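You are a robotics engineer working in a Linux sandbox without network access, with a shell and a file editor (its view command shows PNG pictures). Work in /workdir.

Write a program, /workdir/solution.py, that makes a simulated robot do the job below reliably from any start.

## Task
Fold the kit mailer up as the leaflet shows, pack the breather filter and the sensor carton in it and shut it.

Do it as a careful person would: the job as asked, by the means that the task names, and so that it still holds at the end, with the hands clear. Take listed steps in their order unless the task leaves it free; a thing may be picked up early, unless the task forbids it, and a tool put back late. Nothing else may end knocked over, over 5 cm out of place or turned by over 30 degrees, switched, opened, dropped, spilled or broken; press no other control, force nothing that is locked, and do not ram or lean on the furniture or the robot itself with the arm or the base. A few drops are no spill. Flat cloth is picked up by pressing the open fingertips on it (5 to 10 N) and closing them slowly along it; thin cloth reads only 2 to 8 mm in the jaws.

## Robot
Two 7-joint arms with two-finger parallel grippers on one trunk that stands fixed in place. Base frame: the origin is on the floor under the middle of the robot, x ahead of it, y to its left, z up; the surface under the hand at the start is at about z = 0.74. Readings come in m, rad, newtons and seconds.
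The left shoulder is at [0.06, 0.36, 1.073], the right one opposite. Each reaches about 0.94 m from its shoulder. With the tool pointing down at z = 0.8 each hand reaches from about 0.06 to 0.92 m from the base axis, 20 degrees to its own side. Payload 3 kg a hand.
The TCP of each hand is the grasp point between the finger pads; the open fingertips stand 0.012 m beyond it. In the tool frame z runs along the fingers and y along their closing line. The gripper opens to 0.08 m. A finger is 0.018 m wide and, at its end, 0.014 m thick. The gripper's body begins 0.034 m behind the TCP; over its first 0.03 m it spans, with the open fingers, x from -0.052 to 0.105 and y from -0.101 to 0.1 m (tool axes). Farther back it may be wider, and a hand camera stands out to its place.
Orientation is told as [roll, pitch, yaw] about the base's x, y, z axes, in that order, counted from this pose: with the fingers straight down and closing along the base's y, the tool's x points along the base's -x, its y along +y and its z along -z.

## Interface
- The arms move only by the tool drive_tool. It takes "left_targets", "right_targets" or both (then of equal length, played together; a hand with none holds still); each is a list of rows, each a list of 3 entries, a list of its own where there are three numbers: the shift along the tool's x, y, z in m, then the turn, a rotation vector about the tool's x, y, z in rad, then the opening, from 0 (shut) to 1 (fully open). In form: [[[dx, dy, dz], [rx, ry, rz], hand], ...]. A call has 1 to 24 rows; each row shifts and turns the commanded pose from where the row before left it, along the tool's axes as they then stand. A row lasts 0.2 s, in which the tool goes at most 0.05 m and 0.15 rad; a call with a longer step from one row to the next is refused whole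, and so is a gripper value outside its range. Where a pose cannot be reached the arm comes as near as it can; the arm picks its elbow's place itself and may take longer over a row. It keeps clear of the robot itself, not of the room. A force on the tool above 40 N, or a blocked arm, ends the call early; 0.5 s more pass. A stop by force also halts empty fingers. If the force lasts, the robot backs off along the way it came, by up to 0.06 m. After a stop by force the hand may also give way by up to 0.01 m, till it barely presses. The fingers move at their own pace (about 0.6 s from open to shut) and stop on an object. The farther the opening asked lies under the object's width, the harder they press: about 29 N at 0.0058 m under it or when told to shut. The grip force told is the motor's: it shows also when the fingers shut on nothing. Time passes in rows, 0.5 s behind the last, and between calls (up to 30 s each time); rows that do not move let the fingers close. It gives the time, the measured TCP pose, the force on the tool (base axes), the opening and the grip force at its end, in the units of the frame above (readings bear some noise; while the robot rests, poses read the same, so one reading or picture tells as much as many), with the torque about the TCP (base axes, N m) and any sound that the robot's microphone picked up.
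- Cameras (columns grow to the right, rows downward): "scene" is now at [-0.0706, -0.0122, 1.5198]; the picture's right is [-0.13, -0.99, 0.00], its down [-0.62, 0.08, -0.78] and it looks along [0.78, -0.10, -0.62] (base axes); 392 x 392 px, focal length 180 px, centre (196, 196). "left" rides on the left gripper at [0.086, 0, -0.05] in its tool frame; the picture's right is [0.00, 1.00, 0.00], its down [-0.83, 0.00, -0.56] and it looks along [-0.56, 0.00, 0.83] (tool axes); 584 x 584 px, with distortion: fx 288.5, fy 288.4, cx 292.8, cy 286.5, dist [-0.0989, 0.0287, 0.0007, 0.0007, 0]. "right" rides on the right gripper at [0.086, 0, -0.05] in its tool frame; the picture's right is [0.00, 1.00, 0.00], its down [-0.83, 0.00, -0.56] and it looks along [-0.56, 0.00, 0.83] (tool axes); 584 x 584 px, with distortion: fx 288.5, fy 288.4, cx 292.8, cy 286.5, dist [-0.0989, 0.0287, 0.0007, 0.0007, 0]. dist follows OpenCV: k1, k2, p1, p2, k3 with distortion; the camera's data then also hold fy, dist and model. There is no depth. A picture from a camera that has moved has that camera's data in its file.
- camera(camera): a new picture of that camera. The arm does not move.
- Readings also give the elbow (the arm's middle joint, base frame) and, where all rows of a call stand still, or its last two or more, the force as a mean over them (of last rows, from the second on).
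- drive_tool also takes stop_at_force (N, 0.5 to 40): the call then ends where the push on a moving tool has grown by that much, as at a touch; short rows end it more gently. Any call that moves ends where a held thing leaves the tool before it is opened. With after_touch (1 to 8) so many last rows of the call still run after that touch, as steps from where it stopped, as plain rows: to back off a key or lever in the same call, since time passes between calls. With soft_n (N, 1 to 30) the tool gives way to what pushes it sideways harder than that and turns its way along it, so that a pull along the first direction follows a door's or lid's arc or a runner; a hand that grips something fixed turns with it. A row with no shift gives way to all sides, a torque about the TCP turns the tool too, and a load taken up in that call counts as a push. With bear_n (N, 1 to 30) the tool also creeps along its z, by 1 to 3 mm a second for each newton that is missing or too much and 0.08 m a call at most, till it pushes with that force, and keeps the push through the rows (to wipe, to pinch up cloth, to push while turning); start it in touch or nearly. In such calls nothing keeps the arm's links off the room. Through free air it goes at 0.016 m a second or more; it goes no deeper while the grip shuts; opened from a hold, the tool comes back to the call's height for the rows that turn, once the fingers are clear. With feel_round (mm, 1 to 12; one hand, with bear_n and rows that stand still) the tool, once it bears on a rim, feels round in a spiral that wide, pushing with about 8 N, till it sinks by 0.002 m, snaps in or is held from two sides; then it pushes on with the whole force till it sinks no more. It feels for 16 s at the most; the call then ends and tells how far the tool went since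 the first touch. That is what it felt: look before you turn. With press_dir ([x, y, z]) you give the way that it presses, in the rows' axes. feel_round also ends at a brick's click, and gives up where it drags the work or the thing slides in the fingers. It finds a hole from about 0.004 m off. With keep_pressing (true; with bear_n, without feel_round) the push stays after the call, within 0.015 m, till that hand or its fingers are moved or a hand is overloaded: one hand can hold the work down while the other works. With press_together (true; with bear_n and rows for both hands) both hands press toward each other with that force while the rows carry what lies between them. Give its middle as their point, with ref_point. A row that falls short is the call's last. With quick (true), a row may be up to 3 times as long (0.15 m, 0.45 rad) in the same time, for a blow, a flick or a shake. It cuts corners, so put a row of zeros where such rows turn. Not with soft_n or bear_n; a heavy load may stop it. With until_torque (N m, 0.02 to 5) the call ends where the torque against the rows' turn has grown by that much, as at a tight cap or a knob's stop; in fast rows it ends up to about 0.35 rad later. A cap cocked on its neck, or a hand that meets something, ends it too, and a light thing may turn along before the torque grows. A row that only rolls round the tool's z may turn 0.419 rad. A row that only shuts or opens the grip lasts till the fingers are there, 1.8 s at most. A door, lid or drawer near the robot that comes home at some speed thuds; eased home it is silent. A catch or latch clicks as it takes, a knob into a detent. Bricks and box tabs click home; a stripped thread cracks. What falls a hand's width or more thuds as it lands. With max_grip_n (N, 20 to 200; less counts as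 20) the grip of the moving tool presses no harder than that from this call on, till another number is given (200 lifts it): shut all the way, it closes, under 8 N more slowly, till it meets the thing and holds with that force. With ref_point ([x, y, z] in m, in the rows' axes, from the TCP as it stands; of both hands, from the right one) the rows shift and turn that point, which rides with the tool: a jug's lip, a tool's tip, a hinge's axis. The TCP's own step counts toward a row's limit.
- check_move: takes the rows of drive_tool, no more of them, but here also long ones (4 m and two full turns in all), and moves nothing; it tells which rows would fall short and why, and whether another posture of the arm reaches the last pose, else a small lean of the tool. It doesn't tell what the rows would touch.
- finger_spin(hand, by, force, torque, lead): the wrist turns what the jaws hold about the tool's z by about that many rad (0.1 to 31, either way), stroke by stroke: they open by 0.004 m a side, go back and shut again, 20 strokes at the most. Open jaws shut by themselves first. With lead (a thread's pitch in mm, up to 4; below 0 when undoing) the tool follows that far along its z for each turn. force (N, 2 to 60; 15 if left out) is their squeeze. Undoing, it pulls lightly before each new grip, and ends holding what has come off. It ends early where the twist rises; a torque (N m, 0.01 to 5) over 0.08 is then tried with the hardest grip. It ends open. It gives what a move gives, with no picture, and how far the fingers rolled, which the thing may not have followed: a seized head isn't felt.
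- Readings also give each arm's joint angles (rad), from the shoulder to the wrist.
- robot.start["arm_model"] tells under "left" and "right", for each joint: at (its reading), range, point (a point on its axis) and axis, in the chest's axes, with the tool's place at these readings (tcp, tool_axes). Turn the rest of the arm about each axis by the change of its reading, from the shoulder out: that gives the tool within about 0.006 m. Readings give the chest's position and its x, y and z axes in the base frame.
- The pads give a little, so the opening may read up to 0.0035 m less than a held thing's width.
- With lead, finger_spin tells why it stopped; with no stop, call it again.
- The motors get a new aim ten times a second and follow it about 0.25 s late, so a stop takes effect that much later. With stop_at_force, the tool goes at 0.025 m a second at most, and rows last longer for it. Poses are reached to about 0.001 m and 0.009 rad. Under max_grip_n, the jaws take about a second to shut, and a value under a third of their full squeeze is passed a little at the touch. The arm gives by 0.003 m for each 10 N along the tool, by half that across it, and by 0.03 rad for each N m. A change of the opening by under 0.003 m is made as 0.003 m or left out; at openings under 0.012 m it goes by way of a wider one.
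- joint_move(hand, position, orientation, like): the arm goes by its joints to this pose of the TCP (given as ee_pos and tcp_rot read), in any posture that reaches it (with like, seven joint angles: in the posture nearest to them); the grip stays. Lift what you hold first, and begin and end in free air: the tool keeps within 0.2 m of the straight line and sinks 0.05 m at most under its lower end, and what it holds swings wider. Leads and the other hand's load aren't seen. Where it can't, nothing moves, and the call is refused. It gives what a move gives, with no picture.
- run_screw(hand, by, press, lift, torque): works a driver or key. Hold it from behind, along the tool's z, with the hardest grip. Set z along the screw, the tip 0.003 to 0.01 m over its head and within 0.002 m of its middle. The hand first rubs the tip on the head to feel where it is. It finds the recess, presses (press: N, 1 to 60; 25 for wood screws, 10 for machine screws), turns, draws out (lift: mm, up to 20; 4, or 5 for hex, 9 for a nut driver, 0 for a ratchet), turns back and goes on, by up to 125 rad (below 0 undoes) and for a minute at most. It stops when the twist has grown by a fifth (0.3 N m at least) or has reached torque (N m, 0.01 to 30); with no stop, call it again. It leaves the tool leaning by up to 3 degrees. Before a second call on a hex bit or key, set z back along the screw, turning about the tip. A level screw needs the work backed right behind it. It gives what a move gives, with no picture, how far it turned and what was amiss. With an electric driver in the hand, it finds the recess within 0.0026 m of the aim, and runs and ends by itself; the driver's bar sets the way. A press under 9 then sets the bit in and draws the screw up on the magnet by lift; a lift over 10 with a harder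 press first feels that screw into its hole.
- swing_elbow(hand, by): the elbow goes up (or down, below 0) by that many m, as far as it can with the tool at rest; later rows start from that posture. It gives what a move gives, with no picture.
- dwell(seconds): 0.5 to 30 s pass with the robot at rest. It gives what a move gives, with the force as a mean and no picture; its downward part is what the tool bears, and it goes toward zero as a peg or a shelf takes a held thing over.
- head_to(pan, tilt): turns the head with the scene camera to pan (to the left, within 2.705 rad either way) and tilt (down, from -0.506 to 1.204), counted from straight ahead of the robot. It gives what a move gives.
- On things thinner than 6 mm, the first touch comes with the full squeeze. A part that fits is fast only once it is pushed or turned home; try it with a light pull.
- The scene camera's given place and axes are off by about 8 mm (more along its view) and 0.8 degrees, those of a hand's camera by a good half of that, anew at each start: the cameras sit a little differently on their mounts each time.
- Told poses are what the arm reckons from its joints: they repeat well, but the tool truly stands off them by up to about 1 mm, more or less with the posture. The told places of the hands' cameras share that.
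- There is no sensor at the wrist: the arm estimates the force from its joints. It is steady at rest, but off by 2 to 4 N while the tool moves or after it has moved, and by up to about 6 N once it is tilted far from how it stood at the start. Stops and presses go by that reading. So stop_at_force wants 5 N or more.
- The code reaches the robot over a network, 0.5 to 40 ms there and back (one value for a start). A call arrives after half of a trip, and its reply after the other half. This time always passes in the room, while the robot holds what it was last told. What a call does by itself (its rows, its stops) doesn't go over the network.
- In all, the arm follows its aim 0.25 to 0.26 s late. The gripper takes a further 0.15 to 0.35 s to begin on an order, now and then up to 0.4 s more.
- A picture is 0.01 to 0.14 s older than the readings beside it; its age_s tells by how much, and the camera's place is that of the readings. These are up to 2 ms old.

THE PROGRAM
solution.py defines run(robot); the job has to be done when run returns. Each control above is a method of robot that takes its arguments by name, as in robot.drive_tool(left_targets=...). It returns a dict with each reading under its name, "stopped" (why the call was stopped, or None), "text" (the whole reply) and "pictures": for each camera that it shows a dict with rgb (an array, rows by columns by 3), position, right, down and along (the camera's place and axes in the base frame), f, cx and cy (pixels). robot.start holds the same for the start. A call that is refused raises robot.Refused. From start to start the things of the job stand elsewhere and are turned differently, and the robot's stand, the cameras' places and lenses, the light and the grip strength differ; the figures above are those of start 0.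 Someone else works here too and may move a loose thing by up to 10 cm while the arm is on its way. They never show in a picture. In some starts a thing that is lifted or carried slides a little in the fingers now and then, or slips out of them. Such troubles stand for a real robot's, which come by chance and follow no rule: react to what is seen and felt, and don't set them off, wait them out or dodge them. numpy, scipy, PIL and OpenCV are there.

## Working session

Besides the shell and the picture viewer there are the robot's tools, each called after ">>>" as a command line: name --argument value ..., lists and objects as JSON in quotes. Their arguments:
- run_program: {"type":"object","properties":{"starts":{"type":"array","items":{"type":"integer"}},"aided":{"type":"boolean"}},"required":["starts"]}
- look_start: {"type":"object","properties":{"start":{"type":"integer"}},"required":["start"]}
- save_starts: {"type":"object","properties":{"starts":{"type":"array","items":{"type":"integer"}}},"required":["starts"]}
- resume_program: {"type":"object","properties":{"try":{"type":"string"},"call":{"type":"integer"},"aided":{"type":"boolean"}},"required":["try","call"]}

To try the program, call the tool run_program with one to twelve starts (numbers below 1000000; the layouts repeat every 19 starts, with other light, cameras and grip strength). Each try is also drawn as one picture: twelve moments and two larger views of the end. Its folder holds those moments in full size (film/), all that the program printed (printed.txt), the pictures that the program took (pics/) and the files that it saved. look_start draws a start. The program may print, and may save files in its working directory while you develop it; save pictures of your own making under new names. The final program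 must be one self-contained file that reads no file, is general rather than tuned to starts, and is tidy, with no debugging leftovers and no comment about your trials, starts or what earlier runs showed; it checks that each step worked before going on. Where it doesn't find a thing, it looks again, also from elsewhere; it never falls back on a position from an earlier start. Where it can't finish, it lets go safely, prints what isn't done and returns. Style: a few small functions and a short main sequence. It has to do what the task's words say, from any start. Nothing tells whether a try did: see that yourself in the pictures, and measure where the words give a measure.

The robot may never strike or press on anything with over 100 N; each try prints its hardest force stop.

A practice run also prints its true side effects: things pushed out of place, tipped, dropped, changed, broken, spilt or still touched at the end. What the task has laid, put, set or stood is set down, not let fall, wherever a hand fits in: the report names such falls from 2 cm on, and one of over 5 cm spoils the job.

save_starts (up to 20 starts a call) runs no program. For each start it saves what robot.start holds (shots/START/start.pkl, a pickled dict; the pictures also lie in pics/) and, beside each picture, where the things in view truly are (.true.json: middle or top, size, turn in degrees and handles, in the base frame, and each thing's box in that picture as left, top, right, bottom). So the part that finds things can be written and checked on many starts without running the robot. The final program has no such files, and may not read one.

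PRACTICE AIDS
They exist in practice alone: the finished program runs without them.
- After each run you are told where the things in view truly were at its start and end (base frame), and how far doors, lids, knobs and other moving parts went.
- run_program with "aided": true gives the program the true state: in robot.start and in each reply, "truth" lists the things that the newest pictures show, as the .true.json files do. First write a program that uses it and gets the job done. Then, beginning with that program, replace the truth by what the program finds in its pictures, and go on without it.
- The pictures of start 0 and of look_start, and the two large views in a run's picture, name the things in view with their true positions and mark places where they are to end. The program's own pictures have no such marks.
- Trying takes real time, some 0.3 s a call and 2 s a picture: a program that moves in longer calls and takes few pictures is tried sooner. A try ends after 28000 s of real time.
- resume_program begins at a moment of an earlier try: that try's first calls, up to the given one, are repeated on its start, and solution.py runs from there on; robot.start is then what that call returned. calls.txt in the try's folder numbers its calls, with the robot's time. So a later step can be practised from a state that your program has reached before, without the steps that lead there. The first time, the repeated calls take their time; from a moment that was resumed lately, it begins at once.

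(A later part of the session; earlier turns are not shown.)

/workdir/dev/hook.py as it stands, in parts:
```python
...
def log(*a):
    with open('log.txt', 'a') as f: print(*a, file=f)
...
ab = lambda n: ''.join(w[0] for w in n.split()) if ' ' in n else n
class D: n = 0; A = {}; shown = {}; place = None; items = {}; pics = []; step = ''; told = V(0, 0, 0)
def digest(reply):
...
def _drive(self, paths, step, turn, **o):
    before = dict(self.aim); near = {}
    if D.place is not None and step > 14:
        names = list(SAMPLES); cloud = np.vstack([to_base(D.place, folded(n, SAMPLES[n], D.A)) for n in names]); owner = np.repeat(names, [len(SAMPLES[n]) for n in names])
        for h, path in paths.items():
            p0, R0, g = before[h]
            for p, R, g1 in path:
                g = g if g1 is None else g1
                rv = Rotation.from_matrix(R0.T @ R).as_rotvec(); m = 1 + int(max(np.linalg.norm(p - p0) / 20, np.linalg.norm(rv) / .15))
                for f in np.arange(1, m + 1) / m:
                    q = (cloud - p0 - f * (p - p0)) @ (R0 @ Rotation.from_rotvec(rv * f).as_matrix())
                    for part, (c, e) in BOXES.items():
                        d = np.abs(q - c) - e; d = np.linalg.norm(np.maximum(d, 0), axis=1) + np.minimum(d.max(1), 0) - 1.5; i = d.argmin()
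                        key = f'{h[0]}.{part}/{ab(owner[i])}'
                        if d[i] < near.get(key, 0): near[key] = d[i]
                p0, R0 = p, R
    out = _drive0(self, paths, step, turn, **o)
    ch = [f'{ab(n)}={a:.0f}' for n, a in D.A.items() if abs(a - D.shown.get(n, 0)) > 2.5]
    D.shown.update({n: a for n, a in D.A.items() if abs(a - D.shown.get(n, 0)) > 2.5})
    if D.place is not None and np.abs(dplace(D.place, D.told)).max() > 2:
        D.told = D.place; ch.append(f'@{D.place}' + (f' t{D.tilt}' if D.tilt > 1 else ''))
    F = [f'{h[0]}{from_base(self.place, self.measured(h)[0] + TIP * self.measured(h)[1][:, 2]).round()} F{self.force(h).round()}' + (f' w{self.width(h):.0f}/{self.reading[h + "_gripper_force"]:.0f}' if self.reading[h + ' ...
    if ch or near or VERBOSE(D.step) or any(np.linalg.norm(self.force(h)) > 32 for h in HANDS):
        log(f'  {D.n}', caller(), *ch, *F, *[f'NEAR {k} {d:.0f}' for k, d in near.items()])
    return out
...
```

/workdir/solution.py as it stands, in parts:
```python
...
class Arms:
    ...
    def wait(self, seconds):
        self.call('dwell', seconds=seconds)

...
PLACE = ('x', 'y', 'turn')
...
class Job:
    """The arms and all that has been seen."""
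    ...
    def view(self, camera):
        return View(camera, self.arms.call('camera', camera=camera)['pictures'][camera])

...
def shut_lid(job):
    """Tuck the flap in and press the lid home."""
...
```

>>> run_program --starts '[1001,1002,1003,1004,1005,1006,1007,1008,1009,1010]'

```text
start 1001: the program ran to its end; ended at 808 s after 369 calls; force stops 0; side effects: none; picture: runs/134_start1001/film.png
truly, at the start (base frame, m): kit mailer middle [0.535, 0.051, 0.741], turned -60.0 degrees; breather filter middle [0.862, 0.405, 0.76], turned -38.0 degrees; kit mailer inside top [0.539, 0.053, 0.743], turned -60.0 degrees; sensor carton middle [0.811, -0.164, 0.754], turned -27.0 degrees; kit mailer right inner wall middle [0.64, -0.13, 0.741], turned to 0.0 degrees (shut 90.0, open 0.0); kit mailer right wall top middle [0.623, -0.101, 0.741], turned to 0.0 degrees (shut 90.0, open 0.0); kit mailer right front ear middle [0.519, -0.115, 0.741], turned to -0.0 degrees (shut 90.0, open 0.0); kit mailer right outer wall middle [0.605, -0.07, 0.741], turned to 0.0 degrees (shut 90.0, open 0.0); kit mailer right back ear middle [0.687, -0.017, 0.741], turned to 0.0 degrees (shut 90.0, open 0.0); kit mailer front wall middle [0.451, 0.002, 0.741], turned to 0.0 degrees (shut 90.0, open 0.0); kit mailer back wall middle [0.62, 0.1, 0.741], turned to -0.0 degrees (shut 90.0, open 0.0); kit mailer right lid wing middle [0.765, 0.045, 0.741], turned to 0.0 degrees (shut 90.0, open 0.0); kit mailer lid middle [0.703, 0.148, 0.741], turned to -0.0 degrees (shut 90.0, open 0.0)
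truly, at the end (base frame, m): kit mailer middle [0.532, 0.015, 0.741], turned -90.0 degrees; kit mailer left wall top middle [0.531, 0.12, 0.805], turned to 89.3 degrees (shut 90.0, open 0.0); kit mailer left outer wall middle [0.531, 0.124, 0.773], turned to 89.6 degrees (shut 90.0, open 0.0); kit mailer left inner wall middle [0.531, 0.117, 0.774], turned to 90.1 degrees (shut 90.0, open 0.0); kit mailer right wall top middle [0.532, -0.09, 0.805], turned to 89.0 degrees (shut 90.0, open 0.0); kit mailer right outer wall middle [0.532, -0.093, 0.773], turned to 89.6 degrees (shut 90.0, open 0.0); kit mailer right inner wall middle [0.532, -0.086, 0.774], turned to 90.3 degrees (shut 90.0, open 0.0); kit mailer right lid wing middle [0.532, -0.081, 0.779], turned to 92.6 degrees (shut 90.0, open 0.0); kit mailer lid middle [0.532, 0.015, 0.802], turned to 90.7 degrees (shut 90.0, open 0.0)
truly, parts that move: kit mailer right inner wall turns from 90 (shut) to 0 (open) degrees: 0 at the start, 0 to 109.6 on the way, 90.3 at the end; kit mailer right wall top turns from 90 (shut) to 0 (open) degrees: 0 at the start, -0.3 to 94.8 on the way, 89 at the end; kit mailer right front ear turns from 90 (shut) to 0 (open) degrees: -0 at the start, -32.6 to 167.5 on the way, 89.6 at the end; kit mailer right outer wall turns from 90 (shut) to 0 (open) degrees: 0 at the start, -6.8 to 90.4 on the way, 89.6 at the end; kit mailer right back ear turns from 90 (shut) to 0 (open) degrees: 0 at the start, -37.9 to 155.3 on the way, 89.6 at the end; kit mailer front wall turns from 90 (shut) to 0 (open) degrees: 0 at the start, 0 to 149.6 on the way, 89.3 at the end; kit mailer back wall turns from 90 (shut) to 0 (open) degrees: -0 at the start, -0.2 to 150.9 on the way, 91.1 at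 the end; kit mailer right lid wing turns from 90 (shut) to 0 (open) degrees: 0 at the start, -0.7 to 155.8 on the way, 92.6 at the end
The mailer is folded, packed and shut.

start 1002: the program ran to its end; ended at 797 s after 366 calls; force stops 0; side effects: none; picture: runs/134_start1002/film.png
truly, at the start (base frame, m): kit mailer middle [0.463, -0.07, 0.741], turned -85.0 degrees; breather filter middle [0.706, 0.189, 0.76], turned -114.0 degrees; kit mailer inside top [0.467, -0.07, 0.743], turned -85.0 degrees; sensor carton middle [0.609, -0.325, 0.754], turned -123.0 degrees; kit mailer left back ear middle [0.548, 0.072, 0.741], turned to 0.0 degrees (shut 90.0, open 0.0); kit mailer left lid wing middle [0.648, 0.066, 0.741], turned to 0.0 degrees (shut 90.0, open 0.0); kit mailer left inner wall middle [0.445, 0.138, 0.741], turned to 0.0 degrees (shut 90.0, open 0.0); kit mailer right inner wall middle [0.48, -0.279, 0.741], turned to 0.0 degrees (shut 90.0, open 0.0); kit mailer right back ear middle [0.57, -0.197, 0.741], turned to 0.0 degrees (shut 90.0, open 0.0); kit mailer right wall top middle [0.477, -0.245, 0.741], turned to 0.0 degrees (shut 90.0, open 0.0); kit mailer left wall top middle [0.448, 0.104, 0.741], turned to 0.0 degrees (shut 90.0, open 0.0); kit mailer right outer wall middle [0.474, -0.21, 0.741], turned to 0.0 degrees (shut 90.0, open 0.0); kit mailer left outer wall middle [0.451, 0.069, 0.741], turned to 0.0 degrees (shut 90.0, open 0.0); kit mailer right lid wing middle [0.668, -0.174, 0.741], turned to 0.0 degrees (shut 90.0, open 0.0); kit mailer lid middle [0.656, -0.054, 0.741], turned to 0.0 degrees (shut 90.0, open 0.0); kit mailer back wall middle [0.56, -0.062, 0.741], turned to -0.0 degrees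 (shut 90.0, open 0.0)
truly, at the end (base frame, m): kit mailer middle [0.531, 0.012, 0.741], turned -91.0 degrees; kit mailer left wall top middle [0.532, 0.117, 0.805], turned to 89.7 degrees (shut 90.0, open 0.0); kit mailer left outer wall middle [0.532, 0.121, 0.773], turned to 89.6 degrees (shut 90.0, open 0.0); kit mailer right wall top middle [0.529, -0.093, 0.805], turned to 89.2 degrees (shut 90.0, open 0.0); kit mailer left inner wall middle [0.532, 0.114, 0.774], turned to 89.6 degrees (shut 90.0, open 0.0); kit mailer left lid wing middle [0.531, 0.109, 0.779], turned to 90.3 degrees (shut 90.0, open 0.0); kit mailer right outer wall middle [0.529, -0.096, 0.773], turned to 89.6 degrees (shut 90.0, open 0.0); kit mailer right inner wall middle [0.529, -0.089, 0.774], turned to 90.1 degrees (shut 90.0, open 0.0); kit mailer right lid wing middle [0.529, -0.085, 0.779], turned to 89.8 degrees (shut 90.0, open 0.0); clipboard middle [0.84, -0.46, 0.749], turned -85.0 degrees; kit mailer lid middle [0.531, 0.012, 0.802], turned to 90.9 degrees (shut 90.0, open 0.0)
truly, parts that move: kit mailer left back ear turns from 90 (shut) to 0 (open) degrees: 0 at the start, -37.5 to 154.8 on the way, 89.6 at the end; kit mailer left lid wing turns from 90 (shut) to 0 (open) degrees: 0 at the start, 0 to 152.1 on the way, 90.3 at the end; kit mailer left inner wall turns from 90 (shut) to 0 (open) degrees: 0 at the start, 0 to 108.8 on the way, 89.6 at the end; kit mailer right inner wall turns from 90 (shut) to 0 (open) degrees: 0 at the start, 0 to 109.9 on the way, 90.1 at the end; kit mailer right back ear turns from 90 (shut) to 0 (open) degrees: 0 at the start, -37.5 to 154.7 on the way, 89.6 at the end; kit mailer right wall top turns from 90 (shut) to 0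 (open) degrees: 0 at the start, -0.3 to 93.5 on the way, 89.2 at the end; kit mailer left wall top turns from 90 (shut) to 0 (open) degrees: 0 at the start, 0 to 99.4 on the way, 89.7 at the end; kit mailer right outer wall turns from 90 (shut) to 0 (open) degrees: 0 at the start, -2.8 to 90.4 on the way, 89.6 at the end
The mailer is folded, packed and shut.

start 1003: the program ran to its end; ended at 784 s after 366 calls; force stops 0; side effects: none; picture: runs/134_start1003/film.png
truly, at the start (base frame, m): kit mailer middle [0.517, -0.018, 0.741], turned -78.0 degrees; breather filter middle [0.718, 0.256, 0.76], turned -127.0 degrees; kit mailer inside top [0.521, -0.017, 0.743], turned -78.0 degrees; sensor carton middle [0.71, -0.196, 0.754], turned 59.0 degrees; kit mailer right inner wall middle [0.562, -0.222, 0.741], turned to 0.0 degrees (shut 90.0, open 0.0); kit mailer right wall top middle [0.555, -0.189, 0.741], turned to 0.0 degrees (shut 90.0, open 0.0); kit mailer right outer wall middle [0.547, -0.155, 0.741], turned to 0.0 degrees (shut 90.0, open 0.0); kit mailer right front ear middle [0.452, -0.171, 0.741], turned to -0.0 degrees (shut 90.0, open 0.0); kit mailer left inner wall middle [0.472, 0.186, 0.741], turned to 0.0 degrees (shut 90.0, open 0.0); kit mailer left wall top middle [0.48, 0.153, 0.741], turned to 0.0 degrees (shut 90.0, open 0.0); kit mailer right back ear middle [0.641, -0.129, 0.741], turned to 0.0 degrees (shut 90.0, open 0.0); kit mailer left outer wall middle [0.487, 0.119, 0.741], turned to 0.0 degrees (shut 90.0, open 0.0); kit mailer left back ear middle [0.583, 0.134, 0.741], turned to 0.0 degrees (shut 90.0, open 0.0); kit mailer front wall middle [0.422, -0.039, 0.741], turned to 0.0 degrees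 (shut 90.0, open 0.0); kit mailer left front ear middle [0.394, 0.093, 0.741], turned to -0.0 degrees (shut 90.0, open 0.0); kit mailer left lid wing middle [0.683, 0.142, 0.741], turned to 0.0 degrees (shut 90.0, open 0.0)
truly, at the end (base frame, m): kit mailer middle [0.534, 0.016, 0.741], turned -90.0 degrees; kit mailer left wall top middle [0.534, 0.121, 0.805], turned to 89.9 degrees (shut 90.0, open 0.0); kit mailer left outer wall middle [0.534, 0.124, 0.773], turned to 89.6 degrees (shut 90.0, open 0.0); kit mailer left lid wing middle [0.532, 0.113, 0.784], turned to 89.9 degrees (shut 90.0, open 0.0); kit mailer right wall top middle [0.534, -0.09, 0.805], turned to 89.4 degrees (shut 90.0, open 0.0); kit mailer right outer wall middle [0.534, -0.093, 0.773], turned to 89.6 degrees (shut 90.0, open 0.0); kit mailer right lid wing middle [0.532, -0.082, 0.784], turned to 89.7 degrees (shut 90.0, open 0.0); kit mailer lid middle [0.534, 0.016, 0.807], turned to 86.6 degrees (shut 90.0, open 0.0); kit mailer tuck flap middle [0.47, 0.015, 0.782], turned to 92.8 degrees (shut 90.0, open 0.0); kit mailer front wall middle [0.467, 0.015, 0.773], turned to 89.3 degrees (shut 90.0, open 0.0)
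truly, parts that move: kit mailer right inner wall turns from 90 (shut) to 0 (open) degrees: 0 at the start, 0 to 109.1 on the way, 89.9 at the end; kit mailer right wall top turns from 90 (shut) to 0 (open) degrees: 0 at the start, -0.3 to 98.5 on the way, 89.4 at the end; kit mailer right outer wall turns from 90 (shut) to 0 (open) degrees: 0 at the start, -6.9 to 90.4 on the way, 89.6 at the end; kit mailer right front ear turns from 90 (shut) to 0 (open) degrees: -0 at the start, -33.7 to 165 on the way, 89.6 at the end; kit mailer left inner wall turns from 90 (shut) to 0 (open) degrees: 0 at the start, 0 to 109.5 on the way, 89.5 at the end; kit mailer left wall top turns from 90 (shut) to 0 (open) degrees: 0 at the start, 0 to 99.2 on the way, 89.9 at the end; kit mailer right back ear turns from 90 (shut) to 0 (open) degrees: 0 at the start, -40.4 to 155.9 on the way, 89.6 at the end; kit mailer left outer wall turns from 90 (shut) to 0 (open) degrees: 0 at the start, 0 to 90.4 on the way, 89.6 at the end
The mailer is folded, packed and shut.

start 1004: the program ran to its end; ended at 799 s after 367 calls; force stops 0; side effects: none; picture: runs/134_start1004/film.png
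truly, at the start (base frame, m): kit mailer middle [0.556, 0.07, 0.741], turned -81.0 degrees; breather filter middle [0.684, 0.32, 0.76], turned 79.0 degrees; kit mailer inside top [0.56, 0.071, 0.743], turned -81.0 degrees; sensor carton middle [0.723, -0.152, 0.754], turned -150.0 degrees; kit mailer left inner wall middle [0.523, 0.276, 0.741], turned to 0.0 degrees (shut 90.0, open 0.0); kit mailer left wall top middle [0.528, 0.243, 0.741], turned to 0.0 degrees (shut 90.0, open 0.0); kit mailer left outer wall middle [0.533, 0.208, 0.741], turned to 0.0 degrees (shut 90.0, open 0.0); kit mailer left back ear middle [0.63, 0.218, 0.741], turned to 0.0 degrees (shut 90.0, open 0.0); kit mailer left front ear middle [0.439, 0.188, 0.741], turned to -0.0 degrees (shut 90.0, open 0.0); kit mailer left lid wing middle [0.73, 0.22, 0.741], turned to 0.0 degrees (shut 90.0, open 0.0); kit mailer back wall middle [0.653, 0.085, 0.741], turned to -0.0 degrees (shut 90.0, open 0.0); kit mailer front wall middle [0.459, 0.054, 0.741], turned to 0.0 degrees (shut 90.0, open 0.0); kit mailer lid middle [0.748, 0.101, 0.741], turned to 0.0 degrees (shut 90.0, open 0.0)
truly, at the end (base frame, m): kit mailer left wall top middle [0.531, 0.123, 0.805], turned to 89.4 degrees (shut 90.0, open 0.0); kit mailer left outer wall middle [0.531, 0.126, 0.773], turned to 89.6 degrees (shut 90.0, open 0.0); kit mailer left inner wall middle [0.531, 0.119, 0.774], turned to 90.0 degrees (shut 90.0, open 0.0); kit mailer left lid wing middle [0.531, 0.114, 0.779], turned to 90.7 degrees (shut 90.0, open 0.0); kit mailer right wall top middle [0.534, -0.088, 0.805], turned to 89.4 degrees (shut 90.0, open 0.0); kit mailer right outer wall middle [0.534, -0.091, 0.773], turned to 89.6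 degrees (shut 90.0, open 0.0); kit mailer right inner wall middle [0.534, -0.084, 0.774], turned to 90.0 degrees (shut 90.0, open 0.0); kit mailer right lid wing middle [0.533, -0.079, 0.779], turned to 90.9 degrees (shut 90.0, open 0.0); kit mailer lid middle [0.533, 0.018, 0.803], turned to 90.3 degrees (shut 90.0, open 0.0); kit mailer front wall middle [0.466, 0.017, 0.773], turned to 89.2 degrees (shut 90.0, open 0.0)
truly, parts that move: kit mailer left inner wall turns from 90 (shut) to 0 (open) degrees: 0 at the start, 0 to 106.5 on the way, 90 at the end; kit mailer left wall top turns from 90 (shut) to 0 (open) degrees: 0 at the start, 0 to 99.2 on the way, 89.4 at the end; kit mailer left outer wall turns from 90 (shut) to 0 (open) degrees: 0 at the start, 0 to 90.4 on the way, 89.6 at the end; kit mailer left back ear turns from 90 (shut) to 0 (open) degrees: 0 at the start, -37.9 to 154.7 on the way, 89.6 at the end; kit mailer left front ear turns from 90 (shut) to 0 (open) degrees: -0 at the start, -29.9 to 169.9 on the way, 89.6 at the end; kit mailer left lid wing turns from 90 (shut) to 0 (open) degrees: 0 at the start, 0 to 152.5 on the way, 90.7 at the end; kit mailer back wall turns from 90 (shut) to 0 (open) degrees: -0 at the start, -0.1 to 150.8 on the way, 91.2 at the end; kit mailer front wall turns from 90 (shut) to 0 (open) degrees: 0 at the start, 0 to 148.9 on the way, 89.2 at the end
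The mailer is folded, packed and shut.

start 1005: the program ran to its end; ended at 810 s after 369 calls; force stops 0; side effects: none; picture: runs/134_start1005/film.png
truly, at the start (base frame, m): kit mailer middle [0.47, -0.099, 0.741], turned 35.0 degrees; breather filter middle [0.738, 0.15, 0.76], turned -76.0 degrees; kit mailer inside top [0.467, -0.095, 0.743], turned 35.0 degrees; sensor carton middle [0.493, -0.381, 0.754], turned 135.0 degrees; kit mailer right back ear middle [0.525, 0.058, 0.741], turned to 0.0 degrees (shut 90.0, open 0.0); kit mailer right lid wing middle [0.457, 0.131, 0.741], turned to 0.0 degrees (shut 90.0, open 0.0); kit mailer right wall top middle [0.613, 0.001, 0.741], turned to 0.0 degrees (shut 90.0, open 0.0); kit mailer right outer wall middle [0.584, -0.019, 0.741], turned to 0.0 degrees (shut 90.0, open 0.0); kit mailer right inner wall middle [0.641, 0.021, 0.741], turned to 0.0 degrees (shut 90.0, open 0.0); kit mailer back wall middle [0.413, -0.018, 0.741], turned to -0.0 degrees (shut 90.0, open 0.0); kit mailer lid middle [0.359, 0.061, 0.741], turned to -0.0 degrees (shut 90.0, open 0.0); kit mailer right front ear middle [0.635, -0.101, 0.741], turned to -0.0 degrees (shut 90.0, open 0.0); kit mailer left front ear middle [0.414, -0.255, 0.741], turned to -0.0 degrees (shut 90.0, open 0.0); kit mailer tuck flap middle [0.306, 0.137, 0.741], turned to -0.0 degrees (shut 90.0, open 0.0); kit mailer front wall middle [0.525, -0.179, 0.741], turned to 0.0 degrees (shut 90.0, open 0.0); kit mailer left lid wing middle [0.259, -0.007, 0.741], turned to 0.0 degrees (shut 90.0, open 0.0)
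truly, at the end (base frame, m): kit mailer middle [0.527, 0.018, 0.741], turned -90.0 degrees; kit mailer left wall top middle [0.527, 0.123, 0.805], turned to 89.7 degrees (shut 90.0, open 0.0); kit mailer left outer wall middle [0.527, 0.126, 0.773], turned to 89.6 degrees (shut 90.0, open 0.0); kit mailer left inner wall middle [0.527, 0.119, 0.774], turned to 89.7 degrees (shut 90.0, open 0.0); kit mailer left lid wing middle [0.526, 0.114, 0.779], turned to 91.3 degrees (shut 90.0, open 0.0); kit mailer right wall top middle [0.527, -0.087, 0.805], turned to 89.0 degrees (shut 90.0, open 0.0); kit mailer right outer wall middle [0.527, -0.091, 0.773], turned to 89.6 degrees (shut 90.0, open 0.0); kit mailer right inner wall middle [0.527, -0.084, 0.774], turned to 90.3 degrees (shut 90.0, open 0.0); kit mailer right lid wing middle [0.527, -0.079, 0.779], turned to 90.6 degrees (shut 90.0, open 0.0); kit mailer lid middle [0.527, 0.018, 0.802], turned to 90.9 degrees (shut 90.0, open 0.0); clipboard middle [0.84, -0.51, 0.749], turned -85.0 degrees; kit mailer front wall middle [0.46, 0.018, 0.773], turned to 89.2 degrees (shut 90.0, open 0.0)
truly, parts that move: kit mailer right back ear turns from 90 (shut) to 0 (open) degrees: 0 at the start, -39.5 to 154.1 on the way, 89.6 at the end; kit mailer right lid wing turns from 90 (shut) to 0 (open) degrees: 0 at the start, -1.1 to 152.3 on the way, 90.6 at the end; kit mailer right wall top turns from 90 (shut) to 0 (open) degrees: 0 at the start, -0.3 to 98.9 on the way, 89 at the end; kit mailer right outer wall turns from 90 (shut) to 0 (open) degrees: 0 at the start, -3.9 to 90.5 on the way, 89.6 at the end; kit mailer right inner wall turns from 90 (shut) to 0 (open) degrees: 0 at the start, 0 to 107 on the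 way, 90.3 at the end; kit mailer back wall turns from 90 (shut) to 0 (open) degrees: -0 at the start, -0.1 to 151.2 on the way, 91.1 at the end; kit mailer lid turns from 90 (shut) to 0 (open) degrees: -0 at the start, -14.6 to 90.9 on the way, 90.9 at the end; kit mailer right front ear turns from 90 (shut) to 0 (open) degrees: -0 at the start, -38.1 to 170.4 on the way, 89.6 at the end
The mailer is folded, packed and shut.

start 1006: the program ran to its end; ended at 801 s after 368 calls; force stops 0; side effects: none; picture: runs/134_start1006/film.png
truly, at the start (base frame, m): kit mailer middle [0.498, 0.097, 0.741], turned -54.0 degrees; breather filter middle [0.825, 0.341, 0.76], turned 87.0 degrees; kit mailer inside top [0.501, 0.099, 0.743], turned -54.0 degrees; sensor carton middle [0.704, -0.174, 0.754], turned 171.0 degrees; kit mailer right inner wall middle [0.621, -0.072, 0.741], turned to 0.0 degrees (shut 90.0, open 0.0); kit mailer right wall top middle [0.601, -0.044, 0.741], turned to 0.0 degrees (shut 90.0, open 0.0); kit mailer right outer wall middle [0.58, -0.016, 0.741], turned to 0.0 degrees (shut 90.0, open 0.0); kit mailer right front ear middle [0.499, -0.069, 0.741], turned to -0.0 degrees (shut 90.0, open 0.0); kit mailer right back ear middle [0.655, 0.045, 0.741], turned to 0.0 degrees (shut 90.0, open 0.0); kit mailer right lid wing middle [0.727, 0.115, 0.741], turned to 0.0 degrees (shut 90.0, open 0.0); kit mailer front wall middle [0.419, 0.039, 0.741], turned to 0.0 degrees (shut 90.0, open 0.0)
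truly, at the end (base frame, m): kit mailer left wall top middle [0.54, 0.121, 0.805], turned to 89.2 degrees (shut 90.0, open 0.0); kit mailer left outer wall middle [0.54, 0.124, 0.773], turned to 89.6 degrees (shut 90.0, open 0.0); kit mailer left inner wall middle [0.541, 0.117, 0.774], turned to 90.2 degrees (shut 90.0, open 0.0); kit mailer left lid wing middle [0.54, 0.111, 0.779], turned to 92.3 degrees (shut 90.0, open 0.0); kit mailer right wall top middle [0.545, -0.09, 0.805], turned to 89.4 degrees (shut 90.0, open 0.0); kit mailer right outer wall middle [0.545, -0.093, 0.773], turned to 89.6 degrees (shut 90.0, open 0.0); kit mailer right inner wall middle [0.545, -0.086, 0.774], turned to 90.0 degrees (shut 90.0, open 0.0); kit mailer right lid wing middle [0.544, -0.082, 0.779], turned to 90.2 degrees (shut 90.0, open 0.0); kit mailer lid middle [0.543, 0.015, 0.802], turned to 90.8 degrees (shut 90.0, open 0.0)
truly, parts that move: kit mailer right inner wall turns from 90 (shut) to 0 (open) degrees: 0 at the start, 0 to 106.7 on the way, 90 at the end; kit mailer right wall top turns from 90 (shut) to 0 (open) degrees: 0 at the start, -0.3 to 93.9 on the way, 89.4 at the end; kit mailer right outer wall turns from 90 (shut) to 0 (open) degrees: 0 at the start, -6.6 to 90.5 on the way, 89.6 at the end; kit mailer right front ear turns from 90 (shut) to 0 (open) degrees: -0 at the start, -34.3 to 167.9 on the way, 89.6 at the end; kit mailer right back ear turns from 90 (shut) to 0 (open) degrees: 0 at the start, -38.4 to 154.3 on the way, 89.6 at the end; kit mailer right lid wing turns from 90 (shut) to 0 (open) degrees: 0 at the start, -1.7 to 151.5 on the way, 90.2 at the end; kit mailer front wall turns from 90 (shut) to 0 (open) degrees: 0 at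 the start, 0 to 150.1 on the way, 89.2 at the end; kit mailer left lid wing turns from 90 (shut) to 0 (open) degrees: 0 at the start, -0.5 to 155.4 on the way, 92.3 at the end
The mailer is folded, packed and shut.

start 1007: the program ran to its end; ended at 832 s after 387 calls; force stops 0; side effects: none; picture: runs/134_start1007/film.png
truly, at the start (base frame, m): kit mailer middle [0.53, 0.05, 0.741], turned -93.0 degrees; breather filter middle [0.686, 0.25, 0.76], turned 163.0 degrees; kit mailer inside top [0.534, 0.05, 0.743], turned -93.0 degrees; sensor carton middle [0.662, -0.178, 0.754], turned 0.0 degrees; kit mailer right inner wall middle [0.519, -0.159, 0.741], turned to 0.0 degrees (shut 90.0, open 0.0); kit mailer right wall top middle [0.521, -0.124, 0.741], turned to 0.0 degrees (shut 90.0, open 0.0); kit mailer right outer wall middle [0.523, -0.09, 0.741], turned to 0.0 degrees (shut 90.0, open 0.0); kit mailer left inner wall middle [0.54, 0.259, 0.741], turned to 0.0 degrees (shut 90.0, open 0.0); kit mailer left wall top middle [0.538, 0.225, 0.741], turned to 0.0 degrees (shut 90.0, open 0.0); kit mailer right back ear middle [0.62, -0.089, 0.741], turned to 0.0 degrees (shut 90.0, open 0.0); kit mailer left outer wall middle [0.537, 0.19, 0.741], turned to 0.0 degrees (shut 90.0, open 0.0); kit mailer left back ear middle [0.633, 0.18, 0.741], turned to 0.0 degrees (shut 90.0, open 0.0); kit mailer right front ear middle [0.426, -0.08, 0.741], turned to -0.0 degrees (shut 90.0, open 0.0); kit mailer left front ear middle [0.44, 0.19, 0.741], turned to -0.0 degrees (shut 90.0, open 0.0); kit mailer right lid wing middle [0.72, -0.08, 0.741], turned to 0.0 degrees (shut 90.0, open 0.0); kit mailer left lid wing middle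 [0.731, 0.161, 0.741], turned to 0.0 degrees (shut 90.0, open 0.0)
truly, at the end (base frame, m): kit mailer left wall top middle [0.536, 0.124, 0.805], turned to 89.8 degrees (shut 90.0, open 0.0); kit mailer left outer wall middle [0.536, 0.127, 0.773], turned to 89.6 degrees (shut 90.0, open 0.0); kit mailer left lid wing middle [0.536, 0.116, 0.779], turned to 89.1 degrees (shut 90.0, open 0.0); kit mailer left inner wall middle [0.536, 0.12, 0.773], turned to 89.5 degrees (shut 90.0, open 0.0); kit mailer right wall top middle [0.537, -0.087, 0.805], turned to 89.1 degrees (shut 90.0, open 0.0); kit mailer right outer wall middle [0.537, -0.09, 0.773], turned to 89.6 degrees (shut 90.0, open 0.0); kit mailer right inner wall middle [0.537, -0.083, 0.774], turned to 90.3 degrees (shut 90.0, open 0.0); kit mailer right lid wing middle [0.537, -0.079, 0.779], turned to 89.7 degrees (shut 90.0, open 0.0); kit mailer lid middle [0.537, 0.019, 0.802], turned to 90.9 degrees (shut 90.0, open 0.0); kit mailer front wall middle [0.47, 0.018, 0.773], turned to 89.2 degrees (shut 90.0, open 0.0)
truly, parts that move: kit mailer right inner wall turns from 90 (shut) to 0 (open) degrees: 0 at the start, 0 to 109.3 on the way, 90.3 at the end; kit mailer right wall top turns from 90 (shut) to 0 (open) degrees: 0 at the start, -0.3 to 98.8 on the way, 89.1 at the end; kit mailer right outer wall turns from 90 (shut) to 0 (open) degrees: 0 at the start, -3 to 90.5 on the way, 89.6 at the end; kit mailer left inner wall turns from 90 (shut) to 0 (open) degrees: 0 at the start, -0.1 to 109.2 on the way, 89.5 at the end; kit mailer left wall top turns from 90 (shut) to 0 (open) degrees: 0 at the start, 0 to 99.1 on the way, 89.8 at the end; kit mailer right back ear turns from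 90 (shut) to 0 (open) degrees: 0 at the start, -38.5 to 152.9 on the way, 89.6 at the end; kit mailer left outer wall turns from 90 (shut) to 0 (open) degrees: 0 at the start, 0 to 90.4 on the way, 89.6 at the end; kit mailer left back ear turns from 90 (shut) to 0 (open) degrees: 0 at the start, -38.5 to 156.3 on the way, 89.6 at the end
pack the carton: the fingers met something at the carton
The mailer is folded, packed and shut.

start 1008: the program ran to its end; ended at 842 s after 387 calls; force stops 0; side effects: none; picture: runs/134_start1008/film.png
truly, at the start (base frame, m): kit mailer middle [0.424, 0.019, 0.741], turned -78.0 degrees; breather filter middle [0.539, 0.289, 0.76], turned 150.0 degrees; kit mailer inside top [0.428, 0.019, 0.743], turned -78.0 degrees; sensor carton middle [0.723, -0.167, 0.754], turned -176.0 degrees; kit mailer right inner wall middle [0.466, -0.186, 0.741], turned to 0.0 degrees (shut 90.0, open 0.0); kit mailer right back ear middle [0.546, -0.094, 0.741], turned to 0.0 degrees (shut 90.0, open 0.0); kit mailer right wall top middle [0.459, -0.153, 0.741], turned to 0.0 degrees (shut 90.0, open 0.0); kit mailer right outer wall middle [0.452, -0.119, 0.741], turned to 0.0 degrees (shut 90.0, open 0.0); kit mailer left lid wing middle [0.592, 0.176, 0.741], turned to 0.0 degrees (shut 90.0, open 0.0); kit mailer right lid wing middle [0.64, -0.06, 0.741], turned to 0.0 degrees (shut 90.0, open 0.0); kit mailer left back ear middle [0.492, 0.17, 0.741], turned to 0.0 degrees (shut 90.0, open 0.0); kit mailer left inner wall middle [0.382, 0.224, 0.741], turned to 0.0 degrees (shut 90.0, open 0.0); kit mailer left wall top middle [0.389, 0.19, 0.741], turned to 0.0 degrees (shut 90.0, open 0.0); kit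 mailer right front ear middle [0.356, -0.133, 0.741], turned to -0.0 degrees (shut 90.0, open 0.0); kit mailer left outer wall middle [0.396, 0.156, 0.741], turned to 0.0 degrees (shut 90.0, open 0.0); kit mailer back wall middle [0.52, 0.038, 0.741], turned to -0.0 degrees (shut 90.0, open 0.0)
truly, at the end (base frame, m): kit mailer left wall top middle [0.537, 0.118, 0.805], turned to 89.1 degrees (shut 90.0, open 0.0); kit mailer left outer wall middle [0.537, 0.121, 0.773], turned to 89.6 degrees (shut 90.0, open 0.0); kit mailer left lid wing middle [0.536, 0.11, 0.779], turned to 89.0 degrees (shut 90.0, open 0.0); kit mailer left inner wall middle [0.537, 0.114, 0.774], turned to 90.3 degrees (shut 90.0, open 0.0); kit mailer right wall top middle [0.525, -0.092, 0.805], turned to 89.2 degrees (shut 90.0, open 0.0); kit mailer right outer wall middle [0.525, -0.096, 0.773], turned to 89.6 degrees (shut 90.0, open 0.0); kit mailer right inner wall middle [0.525, -0.089, 0.774], turned to 90.2 degrees (shut 90.0, open 0.0); kit mailer right lid wing middle [0.525, -0.083, 0.779], turned to 92.1 degrees (shut 90.0, open 0.0); clipboard middle [0.84, -0.41, 0.749], turned -85.0 degrees; kit mailer lid middle [0.531, 0.013, 0.803], turned to 90.3 degrees (shut 90.0, open 0.0); kit mailer front wall middle [0.464, 0.017, 0.773], turned to 89.3 degrees (shut 90.0, open 0.0)
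truly, parts that move: kit mailer right inner wall turns from 90 (shut) to 0 (open) degrees: 0 at the start, 0 to 106.3 on the way, 90.2 at the end; kit mailer right back ear turns from 90 (shut) to 0 (open) degrees: 0 at the start, -45.3 to 154.1 on the way, 89.6 at the end; kit mailer right wall top turns from 90 (shut) to 0 (open) degrees: 0 at the start, -0.3 to 99 on the way, 89.2 at the end; kit mailer right outer wall turns from 90 (shut) to 0 (open) degrees: 0 at the start, -7.9 to 90.5 on the way, 89.6 at the end; kit mailer left lid wing turns from 90 (shut) to 0 (open) degrees: 0 at the start, -0.7 to 149.1 on the way, 89 at the end; kit mailer right lid wing turns from 90 (shut) to 0 (open) degrees: 0 at the start, -1 to 154.9 on the way, 92.1 at the end; kit mailer left back ear turns from 90 (shut) to 0 (open) degrees: 0 at the start, -45.3 to 157.2 on the way, 89.6 at the end; kit mailer left inner wall turns from 90 (shut) to 0 (open) degrees: 0 at the start, 0 to 106.7 on the way, 90.3 at the end
stand the filter aside: the fingers missed the filter
The mailer is folded, packed and shut.

start 1009: the program ran to its end; ended at 787 s after 366 calls; force stops 0; side effects: none; picture: runs/134_start1009/film.png
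truly, at the start (base frame, m): kit mailer middle [0.422, -0.05, 0.741], turned -69.0 degrees; breather filter middle [0.649, 0.281, 0.76], turned 39.0 degrees; kit mailer inside top [0.426, -0.049, 0.743], turned -69.0 degrees; sensor carton middle [0.664, -0.278, 0.754], turned 23.0 degrees; kit mailer left lid wing middle [0.563, 0.132, 0.741], turned to 0.0 degrees (shut 90.0, open 0.0); kit mailer right back ear middle [0.56, -0.142, 0.741], turned to 0.0 degrees (shut 90.0, open 0.0); kit mailer right inner wall middle [0.496, -0.246, 0.741], turned to 0.0 degrees (shut 90.0, open 0.0); kit mailer left back ear middle [0.465, 0.11, 0.741], turned to 0.0 degrees (shut 90.0, open 0.0); kit mailer right wall top middle [0.484, -0.214, 0.741], turned to 0.0 degrees (shut 90.0, open 0.0); kit mailer right lid wing middle [0.648, -0.094, 0.741], turned to 0.0 degrees (shut 90.0, open 0.0); kit mailer right outer wall middle [0.472, -0.181, 0.741], turned to 0.0 degrees (shut 90.0, open 0.0); kit mailer lid middle [0.604, 0.018, 0.741], turned to 0.0 degrees (shut 90.0, open 0.0); kit mailer tuck flap middle [0.691, 0.051, 0.741], turned to -0.0 degrees (shut 90.0, open 0.0); kit mailer left wall top middle [0.36, 0.113, 0.741], turned to 0.0 degrees (shut 90.0, open 0.0); kit mailer back wall middle [0.514, -0.016, 0.741], turned to -0.0 degrees (shut 90.0, open 0.0); kit mailer left inner wall middle [0.348, 0.145, 0.741], turned to 0.0 degrees (shut 90.0, open 0.0)
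truly, at the end (base frame, m): kit mailer left wall top middle [0.537, 0.118, 0.805], turned to 89.6 degrees (shut 90.0, open 0.0); kit mailer left outer wall middle [0.537, 0.122, 0.773], turned to 89.6 degrees (shut 90.0, open 0.0); kit mailer right wall top middle [0.53, -0.092, 0.805], turned to 89.3 degrees (shut 90.0, open 0.0); kit mailer left inner wall middle [0.537, 0.115, 0.774], turned to 89.7 degrees (shut 90.0, open 0.0); kit mailer right outer wall middle [0.53, -0.095, 0.773], turned to 89.6 degrees (shut 90.0, open 0.0); kit mailer right inner wall middle [0.531, -0.088, 0.774], turned to 90.0 degrees (shut 90.0, open 0.0); kit mailer right lid wing middle [0.53, -0.083, 0.779], turned to 91.4 degrees (shut 90.0, open 0.0); kit mailer lid middle [0.534, 0.013, 0.802], turned to 90.9 degrees (shut 90.0, open 0.0)
truly, parts that move: kit mailer left lid wing turns from 90 (shut) to 0 (open) degrees: 0 at the start, 0 to 148.6 on the way, 89.1 at the end; kit mailer right back ear turns from 90 (shut) to 0 (open) degrees: 0 at the start, -40.6 to 155.1 on the way, 89.6 at the end; kit mailer right inner wall turns from 90 (shut) to 0 (open) degrees: 0 at the start, 0 to 106.4 on the way, 90 at the end; kit mailer left back ear turns from 90 (shut) to 0 (open) degrees: 0 at the start, -40.6 to 156.1 on the way, 89.6 at the end; kit mailer right wall top turns from 90 (shut) to 0 (open) degrees: 0 at the start, -0.3 to 98.6 on the way, 89.3 at the end; kit mailer right lid wing turns from 90 (shut) to 0 (open) degrees: 0 at the start, -0.5 to 153.3 on the way, 91.4 at the end; kit mailer right outer wall turns from 90 (shut) to 0 (open) degrees: 0 at the start, -3.2 to 90.5 on the way, 89.6 at the end; kit mailer lid turns from 90 (shut) to 0 (open) degrees: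 0 at the start, -15.1 to 90.9 on the way, 90.9 at the end
The mailer is folded, packed and shut.

start 1010: the program ran to its end; ended at 914 s after 422 calls; force stops 0; side effects: none; picture: runs/134_start1010/film.png
truly, at the start (base frame, m): kit mailer middle [0.417, -0.046, 0.741], turned -97.0 degrees; breather filter middle [0.649, 0.157, 0.76], turned 23.0 degrees; kit mailer inside top [0.421, -0.046, 0.743], turned -97.0 degrees; sensor carton middle [0.486, -0.415, 0.754], turned 47.0 degrees; kit mailer left back ear middle [0.529, 0.077, 0.741], turned to 0.0 degrees (shut 90.0, open 0.0); kit mailer left inner wall middle [0.442, 0.162, 0.741], turned to 0.0 degrees (shut 90.0, open 0.0); kit mailer left wall top middle [0.438, 0.128, 0.741], turned to 0.0 degrees (shut 90.0, open 0.0); kit mailer left lid wing middle [0.626, 0.051, 0.741], turned to 0.0 degrees (shut 90.0, open 0.0); kit mailer left outer wall middle [0.433, 0.093, 0.741], turned to 0.0 degrees (shut 90.0, open 0.0); kit mailer right back ear middle [0.497, -0.191, 0.741], turned to 0.0 degrees (shut 90.0, open 0.0); kit mailer right inner wall middle [0.392, -0.254, 0.741], turned to 0.0 degrees (shut 90.0, open 0.0); kit mailer right lid wing middle [0.597, -0.189, 0.741], turned to 0.0 degrees (shut 90.0, open 0.0); kit mailer right wall top middle [0.396, -0.219, 0.741], turned to 0.0 degrees (shut 90.0, open 0.0); kit mailer right outer wall middle [0.4, -0.185, 0.741], turned to 0.0 degrees (shut 90.0, open 0.0); kit mailer left front ear middle [0.337, 0.1, 0.741], turned to -0.0 degrees (shut 90.0, open 0.0); kit mailer back wall middle [0.514, -0.058, 0.741], turned to -0.0 degrees (shut 90.0, open 0.0)
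truly, at the end (base frame, m): kit mailer middle [0.529, 0.015, 0.741], turned -91.0 degrees; kit mailer left wall top middle [0.53, 0.121, 0.805], turned to 89.4 degrees (shut 90.0, open 0.0); kit mailer left outer wall middle [0.53, 0.124, 0.773], turned to 89.6 degrees (shut 90.0, open 0.0); kit mailer left inner wall middle [0.53, 0.117, 0.774], turned to 89.9 degrees (shut 90.0, open 0.0); kit mailer left lid wing middle [0.529, 0.112, 0.78], turned to 91.5 degrees (shut 90.0, open 0.0); kit mailer right wall top middle [0.528, -0.09, 0.805], turned to 89.2 degrees (shut 90.0, open 0.0); kit mailer right outer wall middle [0.528, -0.093, 0.773], turned to 89.6 degrees (shut 90.0, open 0.0); kit mailer right inner wall middle [0.528, -0.086, 0.774], turned to 90.1 degrees (shut 90.0, open 0.0); kit mailer right lid wing middle [0.528, -0.081, 0.78], turned to 90.6 degrees (shut 90.0, open 0.0); kit mailer lid middle [0.53, 0.015, 0.803], turned to 89.9 degrees (shut 90.0, open 0.0); pen pot middle [0.91, 0.4, 0.789], turned -90.0 degrees; kit mailer front wall middle [0.463, 0.016, 0.773], turned to 89.3 degrees (shut 90.0, open 0.0)
truly, parts that move: kit mailer left back ear turns from 90 (shut) to 0 (open) degrees: 0 at the start, -41.7 to 155 on the way, 89.6 at the end; kit mailer left inner wall turns from 90 (shut) to 0 (open) degrees: 0 at the start, 0 to 108.3 on the way, 89.9 at the end; kit mailer left wall top turns from 90 (shut) to 0 (open) degrees: 0 at the start, 0 to 99.4 on the way, 89.4 at the end; kit mailer left lid wing turns from 90 (shut) to 0 (open) degrees: 0 at the start, 0 to 153.7 on the way, 91.5 at the end; kit mailer left outer wall turns from 90 (shut) to 0 (open) degrees: 0 at the start, 0 to 90.4 on the way, 89.6 at the end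; kit mailer right back ear turns from 90 (shut) to 0 (open) degrees: 0 at the start, -41.7 to 154.1 on the way, 89.6 at the end; kit mailer right inner wall turns from 90 (shut) to 0 (open) degrees: 0 at the start, 0 to 109.1 on the way, 90.1 at the end; kit mailer right lid wing turns from 90 (shut) to 0 (open) degrees: 0 at the start, -1.5 to 152.1 on the way, 90.6 at the end
lock the right side wall: the right tabs do not click
The mailer is folded, packed and shut.
```

```bash
cd /workdir; tail -22 runs/134_start1003/calls.txt | cut -c1-260; echo; ls runs/134_start1003/pics | tail -4; ls runs/134_start1003/film; echo; grep -n -i "click\|stopped" runs/134_start1010/calls.txt | cut -c1-200 | head -20
```

```text
345 744.2 s drive_tool
346 746.0 s drive_tool
347 750.6 s dwell
348 754.8 s drive_tool
349 757.9 s drive_tool
350 762.2 s drive_tool
351 764.9 s drive_tool
352 766.6 s drive_tool
353 768.6 s drive_tool
354 770.5 s drive_tool
355 772.6 s drive_tool
356 773.9 s drive_tool
357 774.0 s camera
358 774.0 s camera
359 774.1 s camera
360 777.2 s drive_tool
361 778.7 s drive_tool
362 779.4 s drive_tool
363 780.9 s drive_tool
364 781.9 s drive_tool
365 782.9 s joint_move
366 784.0 s joint_move

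403_right.json
403_right.png
404_scene.json
404_scene.png
00_0s.png
01_44s.png
02_74s.png
03_122s.png
04_175s.png
05_267s.png
06_350s.png
07_426s.png
08_501s.png
09_600s.png
10_709s.png
11_784s.png
```

View /workdir/runs/134_start1003/film.png

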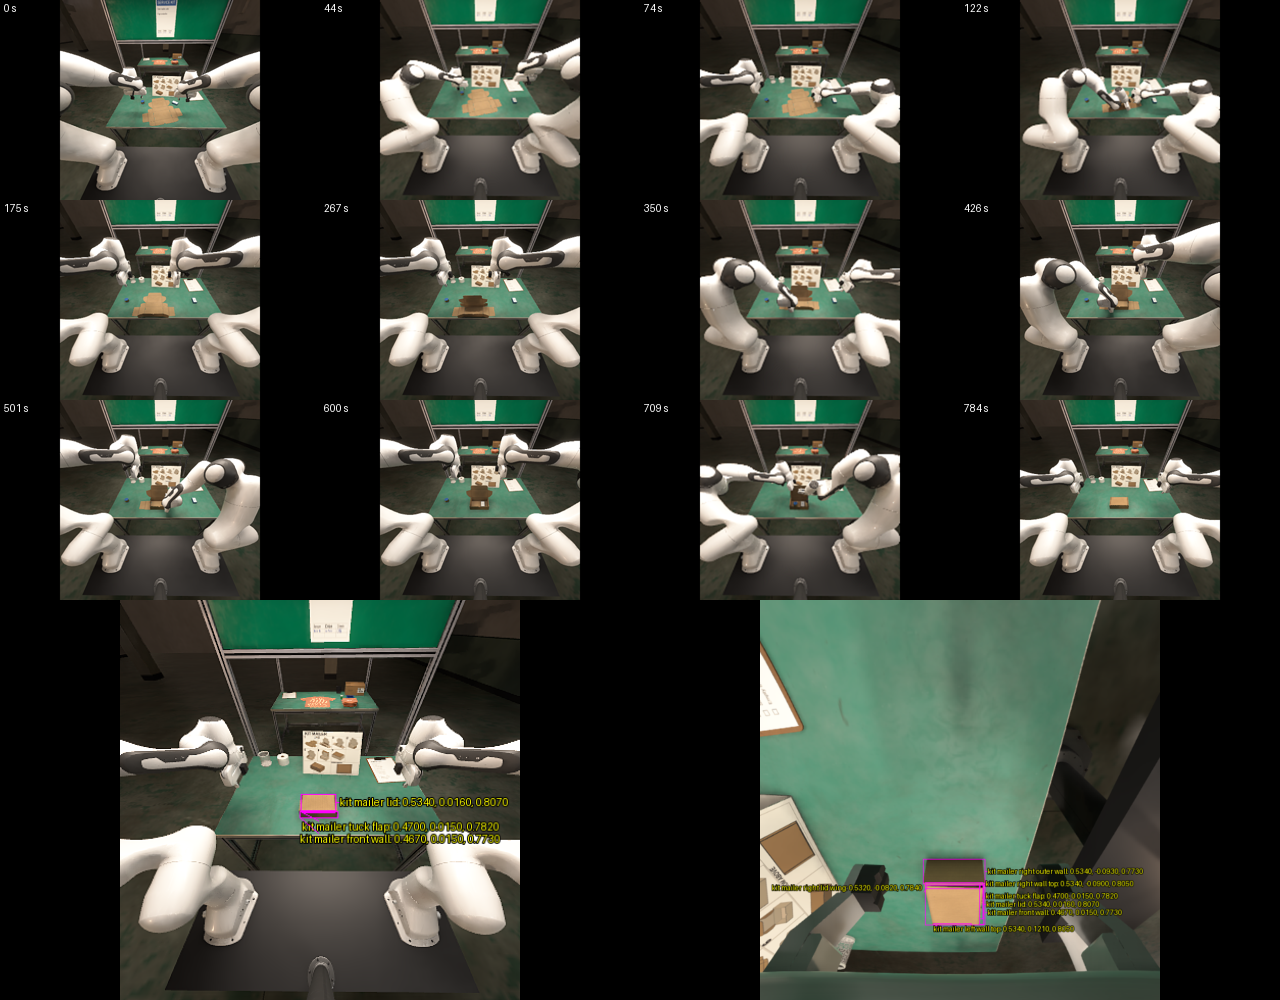

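```bash
cd /workdir; sed -n '338,347p' runs/134_start1003/calls.txt; cat > dev/x_lid.py <<'E'
def watch(job, times=(2, 5, 10, 30)):
    out = []
    for t in times:
        job.arms.wait(t); job.view('scene'); out.append(f"{D.A['lid']:.1f}/{D.A['flap']:.1f}")
    log('WATCH', *out)
def run(robot):
    job = Job(robot); digest(robot.start); job.view('scene'); job.view('left'); job.view('right'); D.step = 'shut'
    job.mailer.update(zip(PLACE, D.place)); job.mailer.update(D.A); job.arms.place = D.place; job.edge = 300
    log(D.place, {ab(k): v for k, v in D.A.items()})
    try: shut_lid(job)
    except Failed as e: log('FAILED', e)
    watch(job)
E
./mk2 retry v=shut extra=dev/x_lid.py; sed -i "s/ch = \[f'{ab(n)}={a:.0f}' for n, a in D.A.items() if abs(a - D.shown.get(n, 0)) > 2.5\]/ch = [f'{ab(n)}={a:.0f}' for n, a in D.A.items() if abs(a - D.shown.get(n, 0)) > 2.5] + ([f\"L{D.A['lid']:.1f}\"] if D.A.get('lid', 0) > 80 else [])/" dev/hook.py; ./mk2 retry v=shut extra=dev/x_lid.py; grep -c "L{D.A" solution.py
```

```text
338 726.5 s drive_tool
339 730.2 s drive_tool
340 730.2 s camera
341 730.2 s camera
342 730.3 s camera
343 736.8 s drive_tool
344 740.9 s drive_tool
345 744.2 s drive_tool
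346 746.0 s drive_tool
347 750.6 s dwell
1
```

>>> resume_program --try "134_start1003" --call 342 --aided true

```text
start 1003: the program ran to its end; ended at 824 s after 27 calls; force stops 0; side effects: none; picture: runs/135_start1003/film.png
truly, at the start (base frame, m): kit mailer middle [0.517, -0.018, 0.741], turned -78.0 degrees; breather filter middle [0.718, 0.256, 0.76], turned -127.0 degrees; kit mailer inside top [0.521, -0.017, 0.743], turned -78.0 degrees; sensor carton middle [0.71, -0.196, 0.754], turned 59.0 degrees; kit mailer right inner wall middle [0.562, -0.222, 0.741], turned to 0.0 degrees (shut 90.0, open 0.0); kit mailer right wall top middle [0.555, -0.189, 0.741], turned to 0.0 degrees (shut 90.0, open 0.0); kit mailer right outer wall middle [0.547, -0.155, 0.741], turned to 0.0 degrees (shut 90.0, open 0.0); kit mailer right front ear middle [0.452, -0.171, 0.741], turned to -0.0 degrees (shut 90.0, open 0.0); kit mailer left inner wall middle [0.472, 0.186, 0.741], turned to 0.0 degrees (shut 90.0, open 0.0); kit mailer left wall top middle [0.48, 0.153, 0.741], turned to 0.0 degrees (shut 90.0, open 0.0); kit mailer right back ear middle [0.641, -0.129, 0.741], turned to 0.0 degrees (shut 90.0, open 0.0); kit mailer left outer wall middle [0.487, 0.119, 0.741], turned to 0.0 degrees (shut 90.0, open 0.0); kit mailer left back ear middle [0.583, 0.134, 0.741], turned to 0.0 degrees (shut 90.0, open 0.0); kit mailer front wall middle [0.422, -0.039, 0.741], turned to 0.0 degrees (shut 90.0, open 0.0); kit mailer left front ear middle [0.394, 0.093, 0.741], turned to -0.0 degrees (shut 90.0, open 0.0); kit mailer left lid wing middle [0.683, 0.142, 0.741], turned to 0.0 degrees (shut 90.0, open 0.0)
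truly, at the end (base frame, m): kit mailer right wall top middle [0.53, -0.091, 0.805], turned to 89.4 degrees (shut 90.0, open 0.0); kit mailer left wall top middle [0.529, 0.119, 0.805], turned to 89.6 degrees (shut 90.0, open 0.0); kit mailer right outer wall middle [0.53, -0.094, 0.773], turned to 89.6 degrees (shut 90.0, open 0.0); kit mailer left outer wall middle [0.529, 0.123, 0.773], turned to 89.6 degrees (shut 90.0, open 0.0); kit mailer right lid wing middle [0.528, -0.083, 0.783], turned to 90.4 degrees (shut 90.0, open 0.0); kit mailer left lid wing middle [0.527, 0.111, 0.783], turned to 89.8 degrees (shut 90.0, open 0.0); kit mailer lid middle [0.53, 0.014, 0.806], turned to 87.2 degrees (shut 90.0, open 0.0); kit mailer back wall middle [0.596, 0.014, 0.773], turned to 91.0 degrees (shut 90.0, open 0.0); kit mailer tuck flap middle [0.466, 0.014, 0.78], turned to 92.3 degrees (shut 90.0, open 0.0); kit mailer front wall middle [0.463, 0.014, 0.773], turned to 89.3 degrees (shut 90.0, open 0.0)
truly, parts that move: kit mailer right inner wall turns from 90 (shut) to 0 (open) degrees: 0 at the start, 0 to 109.1 on the way, 89.9 at the end; kit mailer right wall top turns from 90 (shut) to 0 (open) degrees: 0 at the start, -0.3 to 98.5 on the way, 89.4 at the end; kit mailer right outer wall turns from 90 (shut) to 0 (open) degrees: 0 at the start, -6.9 to 90.4 on the way, 89.6 at the end; kit mailer right front ear turns from 90 (shut) to 0 (open) degrees: -0 at the start, -33.7 to 165 on the way, 89.6 at the end; kit mailer left inner wall turns from 90 (shut) to 0 (open) degrees: 0 at the start, 0 to 103.2 on the way, 89.7 at the end; kit mailer left wall top turns from 90 (shut) to 0 (open) degrees: 0 at the start, 0 to 99.2 on the way, 89.6 at the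 end; kit mailer right back ear turns from 90 (shut) to 0 (open) degrees: 0 at the start, -40.4 to 155.9 on the way, 89.6 at the end; kit mailer left outer wall turns from 90 (shut) to 0 (open) degrees: 0 at the start, -0.4 to 90.4 on the way, 89.6 at the end
```

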